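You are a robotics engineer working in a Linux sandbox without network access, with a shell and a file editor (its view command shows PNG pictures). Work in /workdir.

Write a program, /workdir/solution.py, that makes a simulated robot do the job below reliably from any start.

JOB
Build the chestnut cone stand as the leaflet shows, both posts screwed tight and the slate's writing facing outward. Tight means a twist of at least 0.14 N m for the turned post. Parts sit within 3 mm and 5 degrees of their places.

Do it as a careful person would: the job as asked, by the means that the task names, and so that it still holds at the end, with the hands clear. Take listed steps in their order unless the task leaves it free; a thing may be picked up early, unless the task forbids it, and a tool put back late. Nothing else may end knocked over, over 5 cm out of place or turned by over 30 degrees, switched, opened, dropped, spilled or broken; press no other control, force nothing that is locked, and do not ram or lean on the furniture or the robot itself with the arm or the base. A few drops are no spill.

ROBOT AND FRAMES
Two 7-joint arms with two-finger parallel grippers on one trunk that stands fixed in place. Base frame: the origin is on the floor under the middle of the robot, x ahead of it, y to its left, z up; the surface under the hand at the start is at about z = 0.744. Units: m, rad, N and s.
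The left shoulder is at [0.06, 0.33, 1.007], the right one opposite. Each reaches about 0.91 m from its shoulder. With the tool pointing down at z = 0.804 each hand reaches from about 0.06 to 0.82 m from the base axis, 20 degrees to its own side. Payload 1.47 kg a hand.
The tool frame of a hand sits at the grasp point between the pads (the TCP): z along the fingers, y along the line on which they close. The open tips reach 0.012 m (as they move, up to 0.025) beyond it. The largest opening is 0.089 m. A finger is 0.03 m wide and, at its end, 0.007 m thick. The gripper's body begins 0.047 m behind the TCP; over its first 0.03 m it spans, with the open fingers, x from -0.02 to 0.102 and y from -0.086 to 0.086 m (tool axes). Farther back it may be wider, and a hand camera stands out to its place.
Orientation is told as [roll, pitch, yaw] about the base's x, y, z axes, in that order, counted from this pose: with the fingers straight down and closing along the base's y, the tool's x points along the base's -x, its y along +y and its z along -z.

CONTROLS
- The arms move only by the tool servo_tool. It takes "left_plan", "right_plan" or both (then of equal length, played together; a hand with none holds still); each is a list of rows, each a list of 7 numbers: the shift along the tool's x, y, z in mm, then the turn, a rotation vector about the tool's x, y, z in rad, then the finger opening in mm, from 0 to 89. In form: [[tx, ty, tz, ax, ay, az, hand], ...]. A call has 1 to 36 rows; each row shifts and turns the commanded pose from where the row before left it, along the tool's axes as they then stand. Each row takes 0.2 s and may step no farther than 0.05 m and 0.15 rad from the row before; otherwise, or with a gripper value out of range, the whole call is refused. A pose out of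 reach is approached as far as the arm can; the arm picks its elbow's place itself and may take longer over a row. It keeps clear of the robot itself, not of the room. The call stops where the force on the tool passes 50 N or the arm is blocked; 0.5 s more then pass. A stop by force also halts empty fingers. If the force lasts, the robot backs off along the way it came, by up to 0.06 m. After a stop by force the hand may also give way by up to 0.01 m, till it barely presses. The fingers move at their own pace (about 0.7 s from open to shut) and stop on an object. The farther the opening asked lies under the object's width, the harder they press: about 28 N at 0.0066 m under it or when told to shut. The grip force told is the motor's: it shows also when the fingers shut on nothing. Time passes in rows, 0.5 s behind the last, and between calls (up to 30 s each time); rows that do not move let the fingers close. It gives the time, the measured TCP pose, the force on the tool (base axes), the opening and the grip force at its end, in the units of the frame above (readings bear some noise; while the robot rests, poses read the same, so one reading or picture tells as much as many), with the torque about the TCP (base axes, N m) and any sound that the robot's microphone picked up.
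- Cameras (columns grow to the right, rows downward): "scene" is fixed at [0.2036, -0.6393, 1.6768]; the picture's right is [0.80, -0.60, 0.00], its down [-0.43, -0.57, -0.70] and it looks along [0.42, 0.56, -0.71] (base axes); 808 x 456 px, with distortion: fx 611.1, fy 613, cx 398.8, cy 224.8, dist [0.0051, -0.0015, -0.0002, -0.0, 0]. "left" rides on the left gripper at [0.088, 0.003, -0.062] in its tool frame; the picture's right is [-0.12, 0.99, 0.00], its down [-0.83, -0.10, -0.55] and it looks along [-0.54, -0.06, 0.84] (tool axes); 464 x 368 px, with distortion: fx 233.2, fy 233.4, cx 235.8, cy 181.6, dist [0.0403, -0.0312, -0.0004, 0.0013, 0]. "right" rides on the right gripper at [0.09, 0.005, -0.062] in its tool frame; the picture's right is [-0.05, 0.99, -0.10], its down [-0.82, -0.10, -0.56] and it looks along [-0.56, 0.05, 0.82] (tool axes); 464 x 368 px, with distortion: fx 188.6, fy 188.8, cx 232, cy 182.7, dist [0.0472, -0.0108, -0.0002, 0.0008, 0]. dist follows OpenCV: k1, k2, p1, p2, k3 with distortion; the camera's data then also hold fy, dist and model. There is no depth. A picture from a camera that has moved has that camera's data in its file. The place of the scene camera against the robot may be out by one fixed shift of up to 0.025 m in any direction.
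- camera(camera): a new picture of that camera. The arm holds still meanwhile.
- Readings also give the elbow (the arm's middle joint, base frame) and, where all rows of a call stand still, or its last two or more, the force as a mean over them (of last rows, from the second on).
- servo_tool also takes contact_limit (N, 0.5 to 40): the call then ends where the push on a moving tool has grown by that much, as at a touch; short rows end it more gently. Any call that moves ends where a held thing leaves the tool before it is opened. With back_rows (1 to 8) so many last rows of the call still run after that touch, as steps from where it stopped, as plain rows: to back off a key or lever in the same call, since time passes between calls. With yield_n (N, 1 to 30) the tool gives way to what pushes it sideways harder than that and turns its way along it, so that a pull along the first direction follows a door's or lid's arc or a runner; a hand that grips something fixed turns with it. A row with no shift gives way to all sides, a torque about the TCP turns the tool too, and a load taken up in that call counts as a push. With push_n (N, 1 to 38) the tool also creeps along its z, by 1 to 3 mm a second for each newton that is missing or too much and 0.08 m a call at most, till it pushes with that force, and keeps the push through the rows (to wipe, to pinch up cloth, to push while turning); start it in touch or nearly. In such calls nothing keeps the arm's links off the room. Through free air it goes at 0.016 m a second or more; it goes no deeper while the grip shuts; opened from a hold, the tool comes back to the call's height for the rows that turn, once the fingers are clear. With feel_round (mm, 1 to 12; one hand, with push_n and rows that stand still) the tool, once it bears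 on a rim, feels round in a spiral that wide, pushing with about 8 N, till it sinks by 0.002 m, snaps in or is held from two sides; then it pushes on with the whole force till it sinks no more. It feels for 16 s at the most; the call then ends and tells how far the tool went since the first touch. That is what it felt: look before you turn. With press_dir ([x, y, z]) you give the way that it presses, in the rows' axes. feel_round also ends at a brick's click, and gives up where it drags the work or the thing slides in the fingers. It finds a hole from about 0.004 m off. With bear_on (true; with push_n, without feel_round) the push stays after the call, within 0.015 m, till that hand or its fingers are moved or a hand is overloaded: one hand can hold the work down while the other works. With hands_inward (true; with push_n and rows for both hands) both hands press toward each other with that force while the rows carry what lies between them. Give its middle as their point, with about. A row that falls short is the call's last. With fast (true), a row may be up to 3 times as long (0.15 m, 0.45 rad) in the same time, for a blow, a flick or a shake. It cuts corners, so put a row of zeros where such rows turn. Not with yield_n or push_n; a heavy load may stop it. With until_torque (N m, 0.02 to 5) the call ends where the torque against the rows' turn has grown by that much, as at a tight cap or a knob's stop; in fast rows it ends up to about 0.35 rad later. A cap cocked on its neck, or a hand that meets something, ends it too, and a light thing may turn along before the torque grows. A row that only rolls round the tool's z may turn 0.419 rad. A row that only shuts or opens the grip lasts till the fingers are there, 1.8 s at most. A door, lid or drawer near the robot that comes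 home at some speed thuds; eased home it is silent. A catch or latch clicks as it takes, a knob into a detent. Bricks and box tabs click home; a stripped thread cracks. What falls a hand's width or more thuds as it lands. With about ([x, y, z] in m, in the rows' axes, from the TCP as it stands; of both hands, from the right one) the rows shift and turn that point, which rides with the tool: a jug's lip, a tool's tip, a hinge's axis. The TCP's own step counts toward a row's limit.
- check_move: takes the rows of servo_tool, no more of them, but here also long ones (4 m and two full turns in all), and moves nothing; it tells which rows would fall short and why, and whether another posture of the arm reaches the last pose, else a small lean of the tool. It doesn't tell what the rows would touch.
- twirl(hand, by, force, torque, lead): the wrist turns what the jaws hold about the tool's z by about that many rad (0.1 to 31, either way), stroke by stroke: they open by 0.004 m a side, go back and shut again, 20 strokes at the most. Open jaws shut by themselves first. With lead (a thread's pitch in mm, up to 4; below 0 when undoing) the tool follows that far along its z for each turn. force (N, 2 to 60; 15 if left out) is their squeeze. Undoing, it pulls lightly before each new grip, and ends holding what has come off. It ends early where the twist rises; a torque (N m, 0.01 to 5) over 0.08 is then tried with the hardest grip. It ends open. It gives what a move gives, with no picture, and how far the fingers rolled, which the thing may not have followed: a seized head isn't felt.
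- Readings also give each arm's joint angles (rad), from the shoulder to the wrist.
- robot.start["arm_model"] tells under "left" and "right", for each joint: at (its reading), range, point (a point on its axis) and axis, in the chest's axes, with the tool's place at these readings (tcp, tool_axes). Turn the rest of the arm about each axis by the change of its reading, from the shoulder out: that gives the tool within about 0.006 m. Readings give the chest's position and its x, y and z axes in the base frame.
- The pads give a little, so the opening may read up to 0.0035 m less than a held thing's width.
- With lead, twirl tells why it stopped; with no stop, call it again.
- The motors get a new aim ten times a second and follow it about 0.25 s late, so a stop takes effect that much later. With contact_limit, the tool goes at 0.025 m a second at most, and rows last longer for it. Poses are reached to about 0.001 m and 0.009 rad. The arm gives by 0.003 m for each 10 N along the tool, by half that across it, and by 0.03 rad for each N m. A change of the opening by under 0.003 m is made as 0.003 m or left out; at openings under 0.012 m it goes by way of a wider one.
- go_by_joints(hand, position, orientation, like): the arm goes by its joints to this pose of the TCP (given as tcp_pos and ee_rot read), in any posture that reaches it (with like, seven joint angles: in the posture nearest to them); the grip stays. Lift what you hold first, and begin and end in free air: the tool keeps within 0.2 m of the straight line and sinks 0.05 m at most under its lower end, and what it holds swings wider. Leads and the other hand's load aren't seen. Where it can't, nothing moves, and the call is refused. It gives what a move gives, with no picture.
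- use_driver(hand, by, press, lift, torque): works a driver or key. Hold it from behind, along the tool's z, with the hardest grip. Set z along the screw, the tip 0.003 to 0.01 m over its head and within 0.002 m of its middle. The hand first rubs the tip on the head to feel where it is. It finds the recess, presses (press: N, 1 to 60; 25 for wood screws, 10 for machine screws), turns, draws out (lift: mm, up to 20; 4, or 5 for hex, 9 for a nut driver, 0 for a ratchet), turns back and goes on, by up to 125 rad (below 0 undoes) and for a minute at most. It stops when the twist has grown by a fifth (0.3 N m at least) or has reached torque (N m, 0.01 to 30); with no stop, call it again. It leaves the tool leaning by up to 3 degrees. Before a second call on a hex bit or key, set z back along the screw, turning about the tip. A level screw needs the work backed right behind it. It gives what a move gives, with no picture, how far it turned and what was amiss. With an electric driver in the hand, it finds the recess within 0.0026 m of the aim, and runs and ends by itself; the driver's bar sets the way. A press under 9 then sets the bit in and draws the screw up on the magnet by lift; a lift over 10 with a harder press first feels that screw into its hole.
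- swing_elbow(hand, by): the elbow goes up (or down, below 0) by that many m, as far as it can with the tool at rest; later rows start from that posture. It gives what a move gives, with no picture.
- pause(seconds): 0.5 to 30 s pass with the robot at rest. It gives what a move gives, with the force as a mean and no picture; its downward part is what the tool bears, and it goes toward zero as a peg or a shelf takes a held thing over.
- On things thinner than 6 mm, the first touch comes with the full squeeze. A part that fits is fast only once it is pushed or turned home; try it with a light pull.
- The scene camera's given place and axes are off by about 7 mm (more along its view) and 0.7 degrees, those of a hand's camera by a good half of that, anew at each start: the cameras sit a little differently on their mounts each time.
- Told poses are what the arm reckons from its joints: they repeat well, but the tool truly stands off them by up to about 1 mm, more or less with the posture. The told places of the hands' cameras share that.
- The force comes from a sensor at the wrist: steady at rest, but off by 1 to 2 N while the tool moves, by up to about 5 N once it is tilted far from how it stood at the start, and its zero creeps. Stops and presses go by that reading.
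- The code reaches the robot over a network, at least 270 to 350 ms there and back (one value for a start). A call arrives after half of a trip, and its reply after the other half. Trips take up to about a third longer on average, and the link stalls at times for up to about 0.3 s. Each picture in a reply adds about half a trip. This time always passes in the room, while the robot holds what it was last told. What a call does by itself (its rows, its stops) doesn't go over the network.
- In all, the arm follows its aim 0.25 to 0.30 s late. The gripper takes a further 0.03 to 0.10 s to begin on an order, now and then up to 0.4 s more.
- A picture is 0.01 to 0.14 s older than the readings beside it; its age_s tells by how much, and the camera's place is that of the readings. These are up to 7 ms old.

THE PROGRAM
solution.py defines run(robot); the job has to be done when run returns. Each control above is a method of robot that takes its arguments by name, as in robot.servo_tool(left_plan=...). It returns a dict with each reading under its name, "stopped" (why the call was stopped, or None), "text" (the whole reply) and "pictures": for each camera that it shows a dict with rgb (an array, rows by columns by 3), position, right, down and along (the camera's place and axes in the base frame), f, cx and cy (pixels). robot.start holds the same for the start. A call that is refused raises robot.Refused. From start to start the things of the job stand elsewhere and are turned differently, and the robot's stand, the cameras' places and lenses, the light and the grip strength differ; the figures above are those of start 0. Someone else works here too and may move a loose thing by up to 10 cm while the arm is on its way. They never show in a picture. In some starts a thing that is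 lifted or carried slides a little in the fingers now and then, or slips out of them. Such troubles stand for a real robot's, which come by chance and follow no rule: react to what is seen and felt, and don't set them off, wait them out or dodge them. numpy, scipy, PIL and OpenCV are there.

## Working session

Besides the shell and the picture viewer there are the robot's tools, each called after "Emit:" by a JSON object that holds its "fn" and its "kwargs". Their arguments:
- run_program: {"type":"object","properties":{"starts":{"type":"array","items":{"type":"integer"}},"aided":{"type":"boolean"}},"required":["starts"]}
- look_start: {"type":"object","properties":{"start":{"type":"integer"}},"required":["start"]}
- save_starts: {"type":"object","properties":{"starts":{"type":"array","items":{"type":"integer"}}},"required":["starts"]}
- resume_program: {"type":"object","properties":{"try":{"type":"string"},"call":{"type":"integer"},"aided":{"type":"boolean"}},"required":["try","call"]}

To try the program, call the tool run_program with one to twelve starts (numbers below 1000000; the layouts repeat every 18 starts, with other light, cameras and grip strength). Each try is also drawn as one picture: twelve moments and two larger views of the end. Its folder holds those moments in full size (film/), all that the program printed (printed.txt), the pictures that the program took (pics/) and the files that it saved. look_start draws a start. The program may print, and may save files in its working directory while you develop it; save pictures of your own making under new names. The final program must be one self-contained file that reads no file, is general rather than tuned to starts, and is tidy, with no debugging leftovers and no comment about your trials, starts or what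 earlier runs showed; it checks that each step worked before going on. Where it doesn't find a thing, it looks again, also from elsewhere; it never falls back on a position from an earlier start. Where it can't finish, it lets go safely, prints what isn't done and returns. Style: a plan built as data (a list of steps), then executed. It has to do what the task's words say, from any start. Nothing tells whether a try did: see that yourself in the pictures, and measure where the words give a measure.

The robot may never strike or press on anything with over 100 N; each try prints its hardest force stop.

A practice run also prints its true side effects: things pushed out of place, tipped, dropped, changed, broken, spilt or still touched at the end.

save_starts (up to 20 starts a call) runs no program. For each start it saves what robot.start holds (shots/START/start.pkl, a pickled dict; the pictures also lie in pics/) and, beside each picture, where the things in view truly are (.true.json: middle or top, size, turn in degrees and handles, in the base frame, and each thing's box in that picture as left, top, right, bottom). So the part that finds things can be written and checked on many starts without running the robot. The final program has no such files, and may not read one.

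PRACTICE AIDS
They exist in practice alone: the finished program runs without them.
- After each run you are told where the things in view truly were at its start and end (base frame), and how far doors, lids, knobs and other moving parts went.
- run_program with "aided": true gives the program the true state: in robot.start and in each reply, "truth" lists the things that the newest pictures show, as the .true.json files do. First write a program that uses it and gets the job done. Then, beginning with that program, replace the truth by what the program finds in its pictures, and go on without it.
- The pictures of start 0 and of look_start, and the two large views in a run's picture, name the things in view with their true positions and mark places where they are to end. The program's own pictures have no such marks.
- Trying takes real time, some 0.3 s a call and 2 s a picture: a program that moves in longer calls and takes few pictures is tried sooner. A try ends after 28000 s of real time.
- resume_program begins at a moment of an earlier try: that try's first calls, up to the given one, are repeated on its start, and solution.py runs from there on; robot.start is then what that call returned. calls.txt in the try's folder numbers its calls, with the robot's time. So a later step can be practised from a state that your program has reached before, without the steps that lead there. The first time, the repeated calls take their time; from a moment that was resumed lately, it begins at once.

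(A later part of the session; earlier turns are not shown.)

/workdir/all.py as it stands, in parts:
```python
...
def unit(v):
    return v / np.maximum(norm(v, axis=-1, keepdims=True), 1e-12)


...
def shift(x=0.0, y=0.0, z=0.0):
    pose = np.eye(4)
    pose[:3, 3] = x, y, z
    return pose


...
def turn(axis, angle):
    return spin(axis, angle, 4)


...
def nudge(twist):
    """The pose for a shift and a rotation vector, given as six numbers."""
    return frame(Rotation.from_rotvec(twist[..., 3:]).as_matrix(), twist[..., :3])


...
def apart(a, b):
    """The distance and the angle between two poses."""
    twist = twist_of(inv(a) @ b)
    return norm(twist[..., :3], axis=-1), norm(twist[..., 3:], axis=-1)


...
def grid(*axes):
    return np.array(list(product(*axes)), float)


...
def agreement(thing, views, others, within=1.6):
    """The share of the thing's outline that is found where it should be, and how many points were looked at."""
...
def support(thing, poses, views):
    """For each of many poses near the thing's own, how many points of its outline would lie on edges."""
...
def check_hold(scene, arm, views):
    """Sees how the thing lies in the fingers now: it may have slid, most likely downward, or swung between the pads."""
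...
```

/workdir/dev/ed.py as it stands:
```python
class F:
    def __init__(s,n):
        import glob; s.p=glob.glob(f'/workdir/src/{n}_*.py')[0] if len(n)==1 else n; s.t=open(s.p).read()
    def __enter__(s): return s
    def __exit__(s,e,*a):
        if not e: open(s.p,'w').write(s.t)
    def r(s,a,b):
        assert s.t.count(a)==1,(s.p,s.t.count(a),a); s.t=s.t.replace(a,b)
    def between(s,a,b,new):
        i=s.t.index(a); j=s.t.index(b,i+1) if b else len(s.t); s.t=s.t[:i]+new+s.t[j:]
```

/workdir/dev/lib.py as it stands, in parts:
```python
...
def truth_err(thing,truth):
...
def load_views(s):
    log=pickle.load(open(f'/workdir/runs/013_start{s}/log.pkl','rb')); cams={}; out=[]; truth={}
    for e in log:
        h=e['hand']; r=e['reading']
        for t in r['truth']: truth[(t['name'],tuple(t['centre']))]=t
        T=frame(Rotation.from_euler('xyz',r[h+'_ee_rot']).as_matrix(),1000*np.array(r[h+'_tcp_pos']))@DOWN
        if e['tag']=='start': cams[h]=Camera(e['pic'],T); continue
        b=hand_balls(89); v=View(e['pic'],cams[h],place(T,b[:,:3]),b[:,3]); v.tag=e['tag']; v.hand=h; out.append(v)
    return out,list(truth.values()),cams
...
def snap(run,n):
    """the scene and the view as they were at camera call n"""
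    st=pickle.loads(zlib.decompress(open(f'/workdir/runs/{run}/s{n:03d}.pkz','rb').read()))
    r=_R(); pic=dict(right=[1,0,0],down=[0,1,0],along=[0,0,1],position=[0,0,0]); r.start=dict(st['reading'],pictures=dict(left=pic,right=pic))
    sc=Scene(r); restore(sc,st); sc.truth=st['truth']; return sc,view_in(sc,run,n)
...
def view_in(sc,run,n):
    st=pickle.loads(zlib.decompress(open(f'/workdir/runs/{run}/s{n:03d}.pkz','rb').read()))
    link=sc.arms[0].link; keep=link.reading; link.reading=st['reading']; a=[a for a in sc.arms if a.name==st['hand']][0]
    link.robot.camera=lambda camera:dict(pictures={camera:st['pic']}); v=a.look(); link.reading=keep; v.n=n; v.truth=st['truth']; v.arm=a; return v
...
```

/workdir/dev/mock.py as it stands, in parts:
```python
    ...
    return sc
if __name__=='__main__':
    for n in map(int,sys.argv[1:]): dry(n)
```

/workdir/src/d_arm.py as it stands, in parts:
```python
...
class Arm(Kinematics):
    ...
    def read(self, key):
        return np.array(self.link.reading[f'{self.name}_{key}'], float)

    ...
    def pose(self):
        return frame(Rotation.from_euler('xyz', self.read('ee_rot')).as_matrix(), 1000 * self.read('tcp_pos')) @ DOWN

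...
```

```bash
cd /workdir/dev && cat > t9.py <<'E'
"""check_hold on all recorded first looks; optional synthetic slips"""
import lib,os
from lib import *
def cases(prefix):
    for run in sorted(os.listdir('/workdir/runs')):
        if not run.startswith(prefix) or not os.path.exists(f'/workdir/runs/{run}/log.txt'): continue
        L=open(f'/workdir/runs/{run}/log.txt').read().split('\n'); seen=Counter()
        for i,l in enumerate(L):
            if '> lower' in l:
                ns=[]
                for m in L[i+1:i+4]:
                    if ' camera ' in m: ns.append(int(m.split()[0]))
                    else: break
                k=[m for m in L[i:i+8] if ' fit ' in m][0].split('fit ')[1].split('@')[0]; seen[k,len(ns)]+=1
                if seen[k,len(ns)]<=2: yield run,ns
def load(run,ns):
    sc,v=snap(run,ns[0]); vs=[v]+[view_in(sc,run,n) for n in ns[1:]]; arm=[a for a in sc.arms if a.held][0]
    return sc,arm,vs,sum((v.truth for v in vs),[])
if __name__=='__main__':
  rows=[]
  for run,ns in cases('015'):
    sc,arm,vs,tr=load(run,ns); th=arm.held; th.pose=arm.pose@arm.hold; R=arm.pose[:3,:3]
    e0=truth_err(th,tr)[:3]@R; a0=[agreement(th,[v],sc.things) for v in vs]; p0=th.pose
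    check_hold(sc,arm,vs); e1=truth_err(th,tr)[:3]@R; a1=[agreement(th,[v],sc.things)[0] for v in vs]
    d=unit(vs[-1].eye-th.centre)@R
    rows.append((th.name,len(ns),'%s %s %d prior %s after %s %.1f° sh %s > %s dir %s'%(th.name,run[9:],ns[0],e0.round(1),e1.round(1),np.degrees(apart(p0,th.pose)[1]),' '.join('%.2f/%d'%a for a in a0),np.round(a1,2),d.round(1) if len(ns)>1 else '')))
  for r in sorted(rows): print(re.sub(' +',' ',r[2]))
E
OMP_NUM_THREADS=1 python3 t9.py
```

```text
cone 10 226 prior [ 0.1 -2.2 -0.9] after [-0.5 -2. 1.1] 0.1° sh 0.55/36 > [0.68] dir 
cone 10 277 prior [-1.3 -0.8 0.8] after [-1.6 -0.3 -0.6] 0.3° sh 0.30/31 > [0.81] dir 
cone 2 210 prior [-1.8 -0.2 2.2] after [-1.6 -0.3 2.7] 0.2° sh 0.69/37 > [0.77] dir 
cone 2 263 prior [-1.2 0.3 1.1] after [-0.6 -0.3 3.9] 0.3° sh 0.24/31 > [0.83] dir 
cone 4 203 prior [ 1. -1.2 1. ] after [-1.4 -0.6 1.2] 0.3° sh 0.55/31 > [0.91] dir 
cone 4 251 prior [ 0.9 -1.1 1.2] after [ 0.3 -0.5 -0.1] 0.3° sh 0.39/34 > [0.74] dir 
cone 7 200 prior [ 1.3 -0.2 -1.5] after [ 0.4 0.4 -1.9] 0.4° sh 0.62/32 > [0.8] dir 
cone 1 158 prior [ 0.3 0.7 -0.2] after [ 0.9 0.9 -0.3] 0.2° sh 0.69/49 0.81/52 > [0.73 0.81] dir [0.3 0. 1. ]
cone 10 206 prior [-1. 0.6 -1.3] after [-0.2 0.5 0.1] 0.2° sh 0.21/37 0.52/54 > [0.72 0.72] dir [ 0. -0.5 0.9]
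cone 10 258 prior [ 0.7 0.1 -1.1] after [-0. 0.5 0.7] 0.2° sh 0.50/32 0.57/49 > [0.58 0.74] dir [-0.2 0.2 1. ]
cone 2 188 prior [-0.9 -0.3 0.2] after [ 0.7 -0.4 0.6] 0.4° sh 0.46/35 0.69/50 > [0.78 0.72] dir [ 0. -0.2 1. ]
cone 2 244 prior [-0.6 -0.8 0.5] after [-0.7 -0.5 0.1] 0.2° sh 0.52/31 0.55/53 > [0.5 0.69] dir [-0.2 0.2 1. ]
cone 4 185 prior [ 0.5 0.6 -0.2] after [0.6 0.4 0.2] 0.4° sh 0.76/31 0.61/54 > [0.82 0.61] dir [-0.3 -0.7 0.7]
cone 4 233 prior [-0. -0.1 -0.4] after [ 0.4 -0.4 0. ] 0.4° sh 0.76/31 0.58/51 > [0.74 0.62] dir [-0.3 -0.7 0.7]
cone 7 180 prior [10.5 -1. 1.1] after [-3.5 -0.5 -0.6] 1.8° sh 0.03/33 0.33/38 > [0.95 0.8 ] dir [ 0. -1. 0.]
cone 7 233 prior [ 6.3 -0.4 1. ] after [-1.4 -0.2 0.2] 0.6° sh 0.13/29 0.44/43 > [0.82 0.67] dir [-0.1 1. 0.2]
post 0 52 prior [-0.6 0.1 0.1] after [-0.6 0.1 0.1] 0.0° sh 0.60/43 > [0.6] dir 
post 0 93 prior [ 0.5 -0.3 -0. ] after [ 0.8 -0.2 -1. ] 0.0° sh 0.54/39 > [0.52] dir 
post 1 50 prior [-0.8 0.1 -0.9] after [-2.6 0.3 1.2] 0.2° sh 0.38/30 > [0.63] dir 
post 1 91 prior [-2.4 -0. 0.7] after [-2.2 0.3 1.8] 0.5° sh 0.27/31 > [0.55] dir 
post 10 133 prior [-0.9 -0.5 0.1] after [ 1.8 -0.3 -1.8] 0.8° sh 0.34/36 > [0.62] dir 
post 10 82 prior [-1.8 0.1 0. ] after [ 0.5 0.2 -2.2] 0.8° sh 0.47/36 > [0.62] dir 
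post 2 106 prior [-1.5 -0.4 -0.3] after [-2.4 -0.6 1.1] 0.4° sh 0.54/39 > [0.56] dir 
post 2 62 prior [-2.8 -0.3 0.3] after [-0.8 -0.3 -2.4] 1.0° sh 0.46/37 > [0.59] dir 
post 3 53 prior [-0.9 -0.2 -0.1] after [-0.5 -0.3 -0.6] 0.6° sh 0.68/36 > [0.81] dir 
post 3 92 prior [ 1.8 -0.5 -0.4] after [ 1.6 -0.5 -0.8] 0.1° sh 0.82/43 > [0.82] dir 
post 4 111 prior [-0.1 0.2 0.7] after [ 0.2 0.3 -0. ] 0.1° sh 0.81/40 > [0.83] dir 
post 4 69 prior [-0.1 0.3 0.6] after [ 0.1 0.4 -0.1] 0.7° sh 0.48/31 > [0.58] dir 
post 5 63 prior [-1.6 1. 1.9] after [ 4.8 0.9 -5.6] 0.2° sh 0.28/30 > [0.84] dir 
post 5 76 prior [ 6.1 -0.3 -6.2] after [ 4. -0.2 -4.8] 0.0° sh 0.75/34 > [0.83] dir 
post 6 51 prior [-1.9 -0.5 1. ] after [ 0.6 -0.2 -0.7] 0.8° sh 0.38/35 > [0.58] dir 
post 6 91 prior [-1.5 0.9 0.5] after [ 0.6 1.1 -0. ] 0.4° sh 0.50/34 > [0.68] dir 
post 7 48 prior [-2.1 0. -0.1] after [ 1.8 -0. -3.8] 0.7° sh 0.44/37 > [0.64] dir 
post 7 90 prior [-1.2 -0.4 0.7] after [ 1.5 -0.3 -2.1] 0.2° sh 0.46/39 > [0.86] dir 
post 8 54 prior [ 0.3 -0.1 -0.4] after [ 0.8 -0. -1.8] 0.2° sh 0.80/39 > [0.88] dir 
post 8 94 prior [ 0. -0.1 -0.6] after [ 0.2 -0.1 -1.1] 0.1° sh 0.79/40 > [0.79] dir 
post 9 52 prior [ 0.4 -0.7 0.1] after [ 0.7 -0.7 -1.8] 0.0° sh 0.74/40 > [0.88] dir 
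post 9 88 prior [ 5.3 -0.7 -1.5] after [ 0.7 -0.7 -0.9] 0.2° sh 0.33/37 > [0.73] dir 
post 0 115 prior [ 0.8 -0.3 -0.7] after [ 1. -0.2 -1.1] 0.1° sh 0.84/36 0.88/24 > [0.84 0.88] dir [ 0.2 0.9 -0.4]
post 0 69 prior [-0.9 -0.1 -0.1] after [ 1.8 0. -1.1] 0.1° sh 0.58/36 0.78/35 > [0.79 0.8 ] dir [ 0.6 0.6 -0.4]
post 1 108 prior [-0.6 -0.3 -0.1] after [-0.6 0.1 -0.1] 0.2° sh 0.62/32 0.91/20 > [0.78 0.91] dir [-0.1 0.9 -0.4]
post 1 68 prior [-0.1 -0.4 -0.2] after [-0.1 0.3 -0.6] 0.3° sh 0.35/32 0.91/21 > [0.53 0.91] dir [ 0.4 0.8 -0.4]
post 10 102 prior [ 1. -0. -0.7] after [-0.4 -0. 2.2] 0.2° sh 0.76/32 0.67/31 > [0.71 0.81] dir [ 0.7 -0.6 -0.4]
post 10 150 prior [ 0.1 1.4 -0.6] after [-0.4 1. 0.2] 0.2° sh 0.59/35 0.67/25 > [0.76 0.93] dir [ 0.3 -0.9 -0.4]
post 2 129 prior [-0.1 0.3 -0.8] after [-0.2 0.3 -0.6] 0.2° sh 0.81/30 0.77/24 > [0.82 0.77] dir [ 0.2 0.9 -0.4]
post 2 82 prior [-0.8 -0.4 -0.5] after [-0.3 -0.5 -0.8] 0.2° sh 0.82/32 0.77/24 > [0.82 0.85] dir [ 0.3 -0.9 -0.4]
post 3 110 prior [ 0.1 -0.4 -0.3] after [ 0.7 -0.5 -0.1] 0.2° sh 0.76/32 0.82/20 > [0.8 0.86] dir [ 0.2 -0.9 -0.4]
post 3 70 prior [ 0.6 -1.2 0.4] after [ 0.8 -1. 0.7] 0.2° sh 0.71/33 0.91/20 > [0.71 0.91] dir [-0.2 0.9 -0.4]
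post 4 142 prior [-0.2 -0.2 0.1] after [ 2. -0.2 -1.6] 0.5° sh 0.78/30 0.72/30 > [0.79 0.82] dir [ 0.6 -0.7 -0.4]
post 4 89 prior [0.9 0.3 0.3] after [ 2.4 0.5 -1.2] 0.3° sh 0.81/34 0.74/33 > [0.84 0.74] dir [ 0.6 0.6 -0.6]
post 6 113 prior [ 0.5 0. -0.7] after [ 0.9 0.1 -1.2] 0.2° sh 0.78/35 0.78/34 > [0.79 0.74] dir [ 0.6 0.7 -0.4]
post 6 68 prior [ 0.1 0.1 -0.6] after [ 2. 0. -1.1] 0.2° sh 0.77/33 0.77/29 > [0.82 0.9 ] dir [ 0.7 -0.6 -0.4]
post 7 112 prior [ 0.7 0.4 -0.6] after [ 1. 0.4 -1.1] 0.2° sh 0.82/31 0.91/21 > [0.86 0.91] dir [ 0.2 -0.9 -0.4]
post 7 68 prior [ 1. -0.2 -0.7] after [ 0.1 0.1 -0.3] 0.1° sh 0.78/35 0.73/28 > [0.81 0.88] dir [ 0.7 0.6 -0.4]
post 8 116 prior [ 0.1 -0. -0.5] after [ 2.3 -0.1 -1.5] 0.4° sh 0.81/35 0.49/35 > [0.82 0.77] dir [ 0.6 -0.7 -0.4]
post 8 71 prior [-0.7 0.7 -1.7] after [ 1.1 0.7 -1.9] 0.2° sh 0.71/32 0.43/28 > [0.75 0.74] dir [ 0.7 0.6 -0.4]
post 9 69 prior [ 0.5 0.1 -0.3] after [ 3.3 -0.1 -2.5] 0.1° sh 0.77/37 0.60/28 > [0.85 0.86] dir [ 0.7 -0.6 -0.4]
rail 1 132 prior [ 0.9 -0.5 -0.7] after [-0.3 0.5 -0.7] 0.2° sh 0.43/58 0.72/76 > [0.62 0.94] dir [ 0.8 0. -0.6]
rail 10 183 prior [ 3.4 -0.5 -0.5] after [ 0.2 -0. -0.4] 0.8° sh 0.05/42 0.86/74 > [0.8 0.92] dir [ 1. -0.2 -0.1]
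rail 2 164 prior [3.7 0.2 0.8] after [ 0.3 -0.2 -0.1] 0.7° sh 0.07/53 0.32/75 > [0.61 0.95] dir [ 0.9 -0.1 -0.4]
rail 4 164 prior [3.8 0. 0.8] after [ 0.5 0.1 -0.1] 1.5° sh 0.09/52 0.71/70 > [0.93 0.82] dir [ 1. 0.2 -0.1]
rail 7 152 prior [4.2 0.4 0.2] after [-0. 0.4 -0. ] 0.3° sh 0.09/55 0.22/74 > [0.82 0.75] dir [-0.8 -0.2 -0.6]
```

```bash
cd /workdir/dev && cat > /tmp/e.py <<'E'
from ed import F
with F('f') as f:
    f.between('def check_hold','def bring','''def check_hold(scene, arm, views):
    """Sees how the thing lies in the fingers now: it may have slid, most likely downward, or swung between the pads."""
    thing, tool = arm.held, arm.pose
    thing.pose = known = tool @ arm.hold
    before, count = agreement(thing, views, scene.things)
    pads = tool @ turn(Y, np.arctan2(tool[Z, X], tool[Z, Z]))  # between the pads, with z upward
    slips = grid(range(-20, 21, 4), [0], range(-30, 21, 2), [0], 0.1 * np.sinh(np.linspace(-2.6, 2.6, 17)), [0])
    doubt = np.sqrt(abs(slips)) @ [3, 0, 0.5, 0, 22, 0] + 0.1 * np.maximum(slips[:, Z], 0)
    poses = pads @ nudge(slips) @ inv(pads) @ known
    best = np.argmax(support(thing, poses, views) - doubt)
    thing.pose = poses[best]
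    spread = thing.play_in_hand + (slips[best] != 0) * np.array([2, 0, 1, 0, 0.03, 0])
    after, _ = fit(thing, views, scene.things, spread, pads, (5, 3, 2))
    if count > 10 and after > max(before - 0.03, 0.45):
        arm.hold = inv(tool) @ thing.pose
    else:
        thing.pose = known


''')
with F('b') as f:
    f.r('''    seats = []  # where things of this kind belong, in the foot's frame
''','''    seats = []  # where things of this kind belong, in the foot's frame
    play_in_hand = (1, 0.3, 1.5, 0.003, 0.006, 0.003)  # how far it may lie otherwise in the fingers than it was gripped
''')
    f.r('''    seats = [shift(x, 15, 24) for x in (-145, 145)]
''','''    seats = [shift(x, 15, 24) for x in (-145, 145)]
    play_in_hand = (0.3, 0.2, 1.5, 0.002, 0.003, 0.002)
''')
    f.r('''    seats = [shift(0, 15, 109)]
''','''    seats = [shift(0, 15, 109)]
    play_in_hand = (1.5, 0.7, 2, 0.01, 0.02, 0.005)
''')
    f.r('shift(x, 15, 10)','shift(x, 15, 17)')
E
PYTHONPATH=. python3 /tmp/e.py; cat > t10.py <<'E'
from t9 import *
rng=np.random.default_rng(0); res={}
for run,ns in cases(sys.argv[1]):
    for tag,tw in (('none',[0]*6),('down',[0,0,rng.uniform(4,20),0,0,0]),('swing',[0,0,rng.uniform(0,8),0,rng.choice([-1,1])*rng.uniform(.05,.3),0]),('side',[rng.choice([-1,1])*rng.uniform(5,15),0,rng.uniform(0,8),0,0,0])):
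        sc,arm,vs,tr=load(run,ns); th=arm.held; tool=arm.pose; th.pose=p0=tool@arm.hold
        if norm(truth_err(th,tr)[:3])>4.5 and tag!='none': continue
        pads=tool@turn(Y,np.arctan2(tool[Z,X],tool[Z,Z])); arm.hold=inv(tool)@pads@nudge(np.array(tw,float))@inv(pads)@p0
        check_hold(sc,arm,vs); e=truth_err(th,tr)[:3]@pads[:3,:3]
        res.setdefault((th.name,len(ns),tag),[]).append([*e,np.degrees(apart(p0,th.pose)[1])])
for k,v in sorted(res.items()): v=np.array(v); print(k,len(v),'mean',v.mean(0).round(1),'med',np.median(abs(v),0).round(1),'max',abs(v).max(0).round(1))
E
OMP_NUM_THREADS=1 python3 t10.py 015
```

```text
('cone', 1, 'down') 7 mean [ 0.6 -0.5 -0.4  0.3] med [0.5 0.4 1.2 0.3] max [1.6 2.  2.9 0.4]
('cone', 1, 'none') 7 mean [ 0.6 -0.5 -0.8  0.3] med [0.5 0.3 1.2 0.3] max [1.6 2.  2.9 0.4]
('cone', 1, 'side') 7 mean [ 8.8 -0.7  9.1  0.2] med [ 9.1  0.7 10.2  0.2] max [13.   2.2 16.1  0.2]
('cone', 1, 'swing') 7 mean [ 2.1 -0.6  7.   9.5] med [2.3 0.3 3.6 9.7] max [ 3.5  2.2 24.4 14.6]
('cone', 2, 'down') 7 mean [0.1 0.2 0.1 0.3] med [0.2 0.5 0.5 0.2] max [0.7 0.9 1.  0.4]
('cone', 2, 'none') 9 mean [0.1 0.  0.3 0.4] med [0.2 0.5 0.6 0.4] max [0.7 0.9 0.9 0.9]
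('cone', 2, 'side') 7 mean [0.  0.2 0.2 0.4] med [0.3 0.5 0.5 0.3] max [0.8 0.9 1.  1.3]
('cone', 2, 'swing') 7 mean [-0.7  0.1  0.3  0.8] med [0.4 0.5 0.5 0.8] max [2.3 0.9 1.1 1.2]
('post', 1, 'down') 20 mean [ 0.4 -0.   2.1  0.1] med [0.6 0.3 0.9 0.1] max [ 2.7  1.  13.4  0.2]
('post', 1, 'none') 22 mean [ 0.1 -0.1  0.7  0.3] med [0.6 0.3 0.8 0.1] max [4.3 1.  6.3 3. ]
('post', 1, 'side') 20 mean [ 1.8 -0.1  0.9  0.4] med [3.  0.3 3.3 0.1] max [13.3  1.  26.   2.7]
('post', 1, 'swing') 20 mean [-0.5 -0.1  2.6  7.1] med [1.7 0.3 3.9 5.4] max [ 9.   1.  10.6 17.1]
('post', 2, 'down') 19 mean [-0.2  0.   0.5  0.1] med [0.6 0.2 0.7 0.1] max [1.1 1.2 1.1 0.7]
('post', 2, 'none') 19 mean [-0.3  0.   0.5  0.1] med [0.6 0.2 0.7 0.1] max [1.1 1.2 1.1 0.1]
('post', 2, 'side') 19 mean [-1.   0.   0.9  0.2] med [1.  0.2 0.9 0.1] max [3.5 1.2 2.4 1.3]
('post', 2, 'swing') 19 mean [-0.5  0.   0.4  0.6] med [0.6 0.2 0.8 0.4] max [1.5 1.2 2.6 2.4]
('rail', 2, 'down') 5 mean [-0.2  0.   0.2  0.6] med [0.1 0.2 0.1 0.6] max [0.5 0.4 0.7 1.3]
('rail', 2, 'none') 5 mean [-0.2  0.   0.3  0.6] med [0.2 0.2 0.1 0.6] max [0.5 0.4 0.7 1.3]
('rail', 2, 'side') 5 mean [-0.2  0.   0.3  0.6] med [0.2 0.2 0.1 0.6] max [0.5 0.4 0.7 1.3]
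('rail', 2, 'swing') 5 mean [-0.2  0.   0.3  0.6] med [0.1 0.2 0.1 0.6] max [0.5 0.4 0.7 1.3]
```

```bash
cd /workdir && ls runs/015_start12/film | head -20; grep -n "^ *\(51\|52\)[ :.]" runs/015_start12/calls.txt | cut -c1-200; for s in 13 16; do grep -h "left the tool" runs/014_start$s/log.txt | head -2 | cut -c1-150;  grep -h "^ *post@" runs/014_start$s/log.txt | head -4; done; python3 - <<'E'
import cv2,numpy as np,glob
fs=sorted(glob.glob('/workdir/runs/015_start12/film/*'))
ims=[cv2.resize(cv2.imread(f),(640,361)) for f in fs[4:8]]
cv2.imwrite('/tmp/m.jpg',np.vstack([np.hstack(ims[:2]),np.hstack(ims[2:])]))
E
```

```text
00_0s.png
01_20s.png
02_39s.png
03_60s.png
04_74s.png
05_96s.png
06_109s.png
07_130s.png
08_148s.png
09_176s.png
10_198s.png
11_227s.png
51:51 109.0 s servo_tool
52:52 112.1 s go_by_joints
  50  104.0    servo r 9 -> [ 759.1 -299.   814.2] w6.1 g0.2 F[ 1.1 -0.3  0.2] T[ 0.03  0.15 -0.06] stopped in row 5 (right hand): the held thing left
          post@[ 758.4 -308.2  756.6] rpy[-180.    89.4  -88.8] err [-0.66 -0.79  0.59]
          post@[ 653.3 -228.3  756.6] rpy[180.   89.4  18.3] err [-1.03 -0.71  0.59]
          post@[ 754.2 -308.   756.2] rpy[-175.2   89.3  -85. ] err [-0.78 -1.55  0.13]
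          post@[ 653.2 -228.5  756.6] rpy[180.   89.4  18.4] err [-1.16 -0.89  0.59]
  53  109.3    servo r 9 -> [ 682.  -243.5  829.1] w7.5 g0.1 F[0.2 0.7 0.1] T[-0.05  0.03  0.01] stopped in row 7 (right hand): the held thing left th
 177  586.9    servo l 34 -> [717.  309.6 901.9] w53.2 g0.8 F[0.  0.1 0. ] T[0.   0.01 0.  ] stopped in row 10 (left hand): the held thing left the to
          post@[ 595.9 -264.6  761.4] rpy[-180.    89.4   20.4] err [0.43 0.86 0.41]
          post@[ 682.9 -261.9  761.4] rpy[180.   89.4 -89.7] err [ 0.91 -0.38  0.41]
          post@[ 596.1 -264.4  761.4] rpy[180.   89.4  20.4] err [0.66 1.04 0.41]
          post@[ 681.2 -265.2  761.2] rpy[-175.9   89.2  -88.1] err [ 1.22 -0.64  0.19]
```

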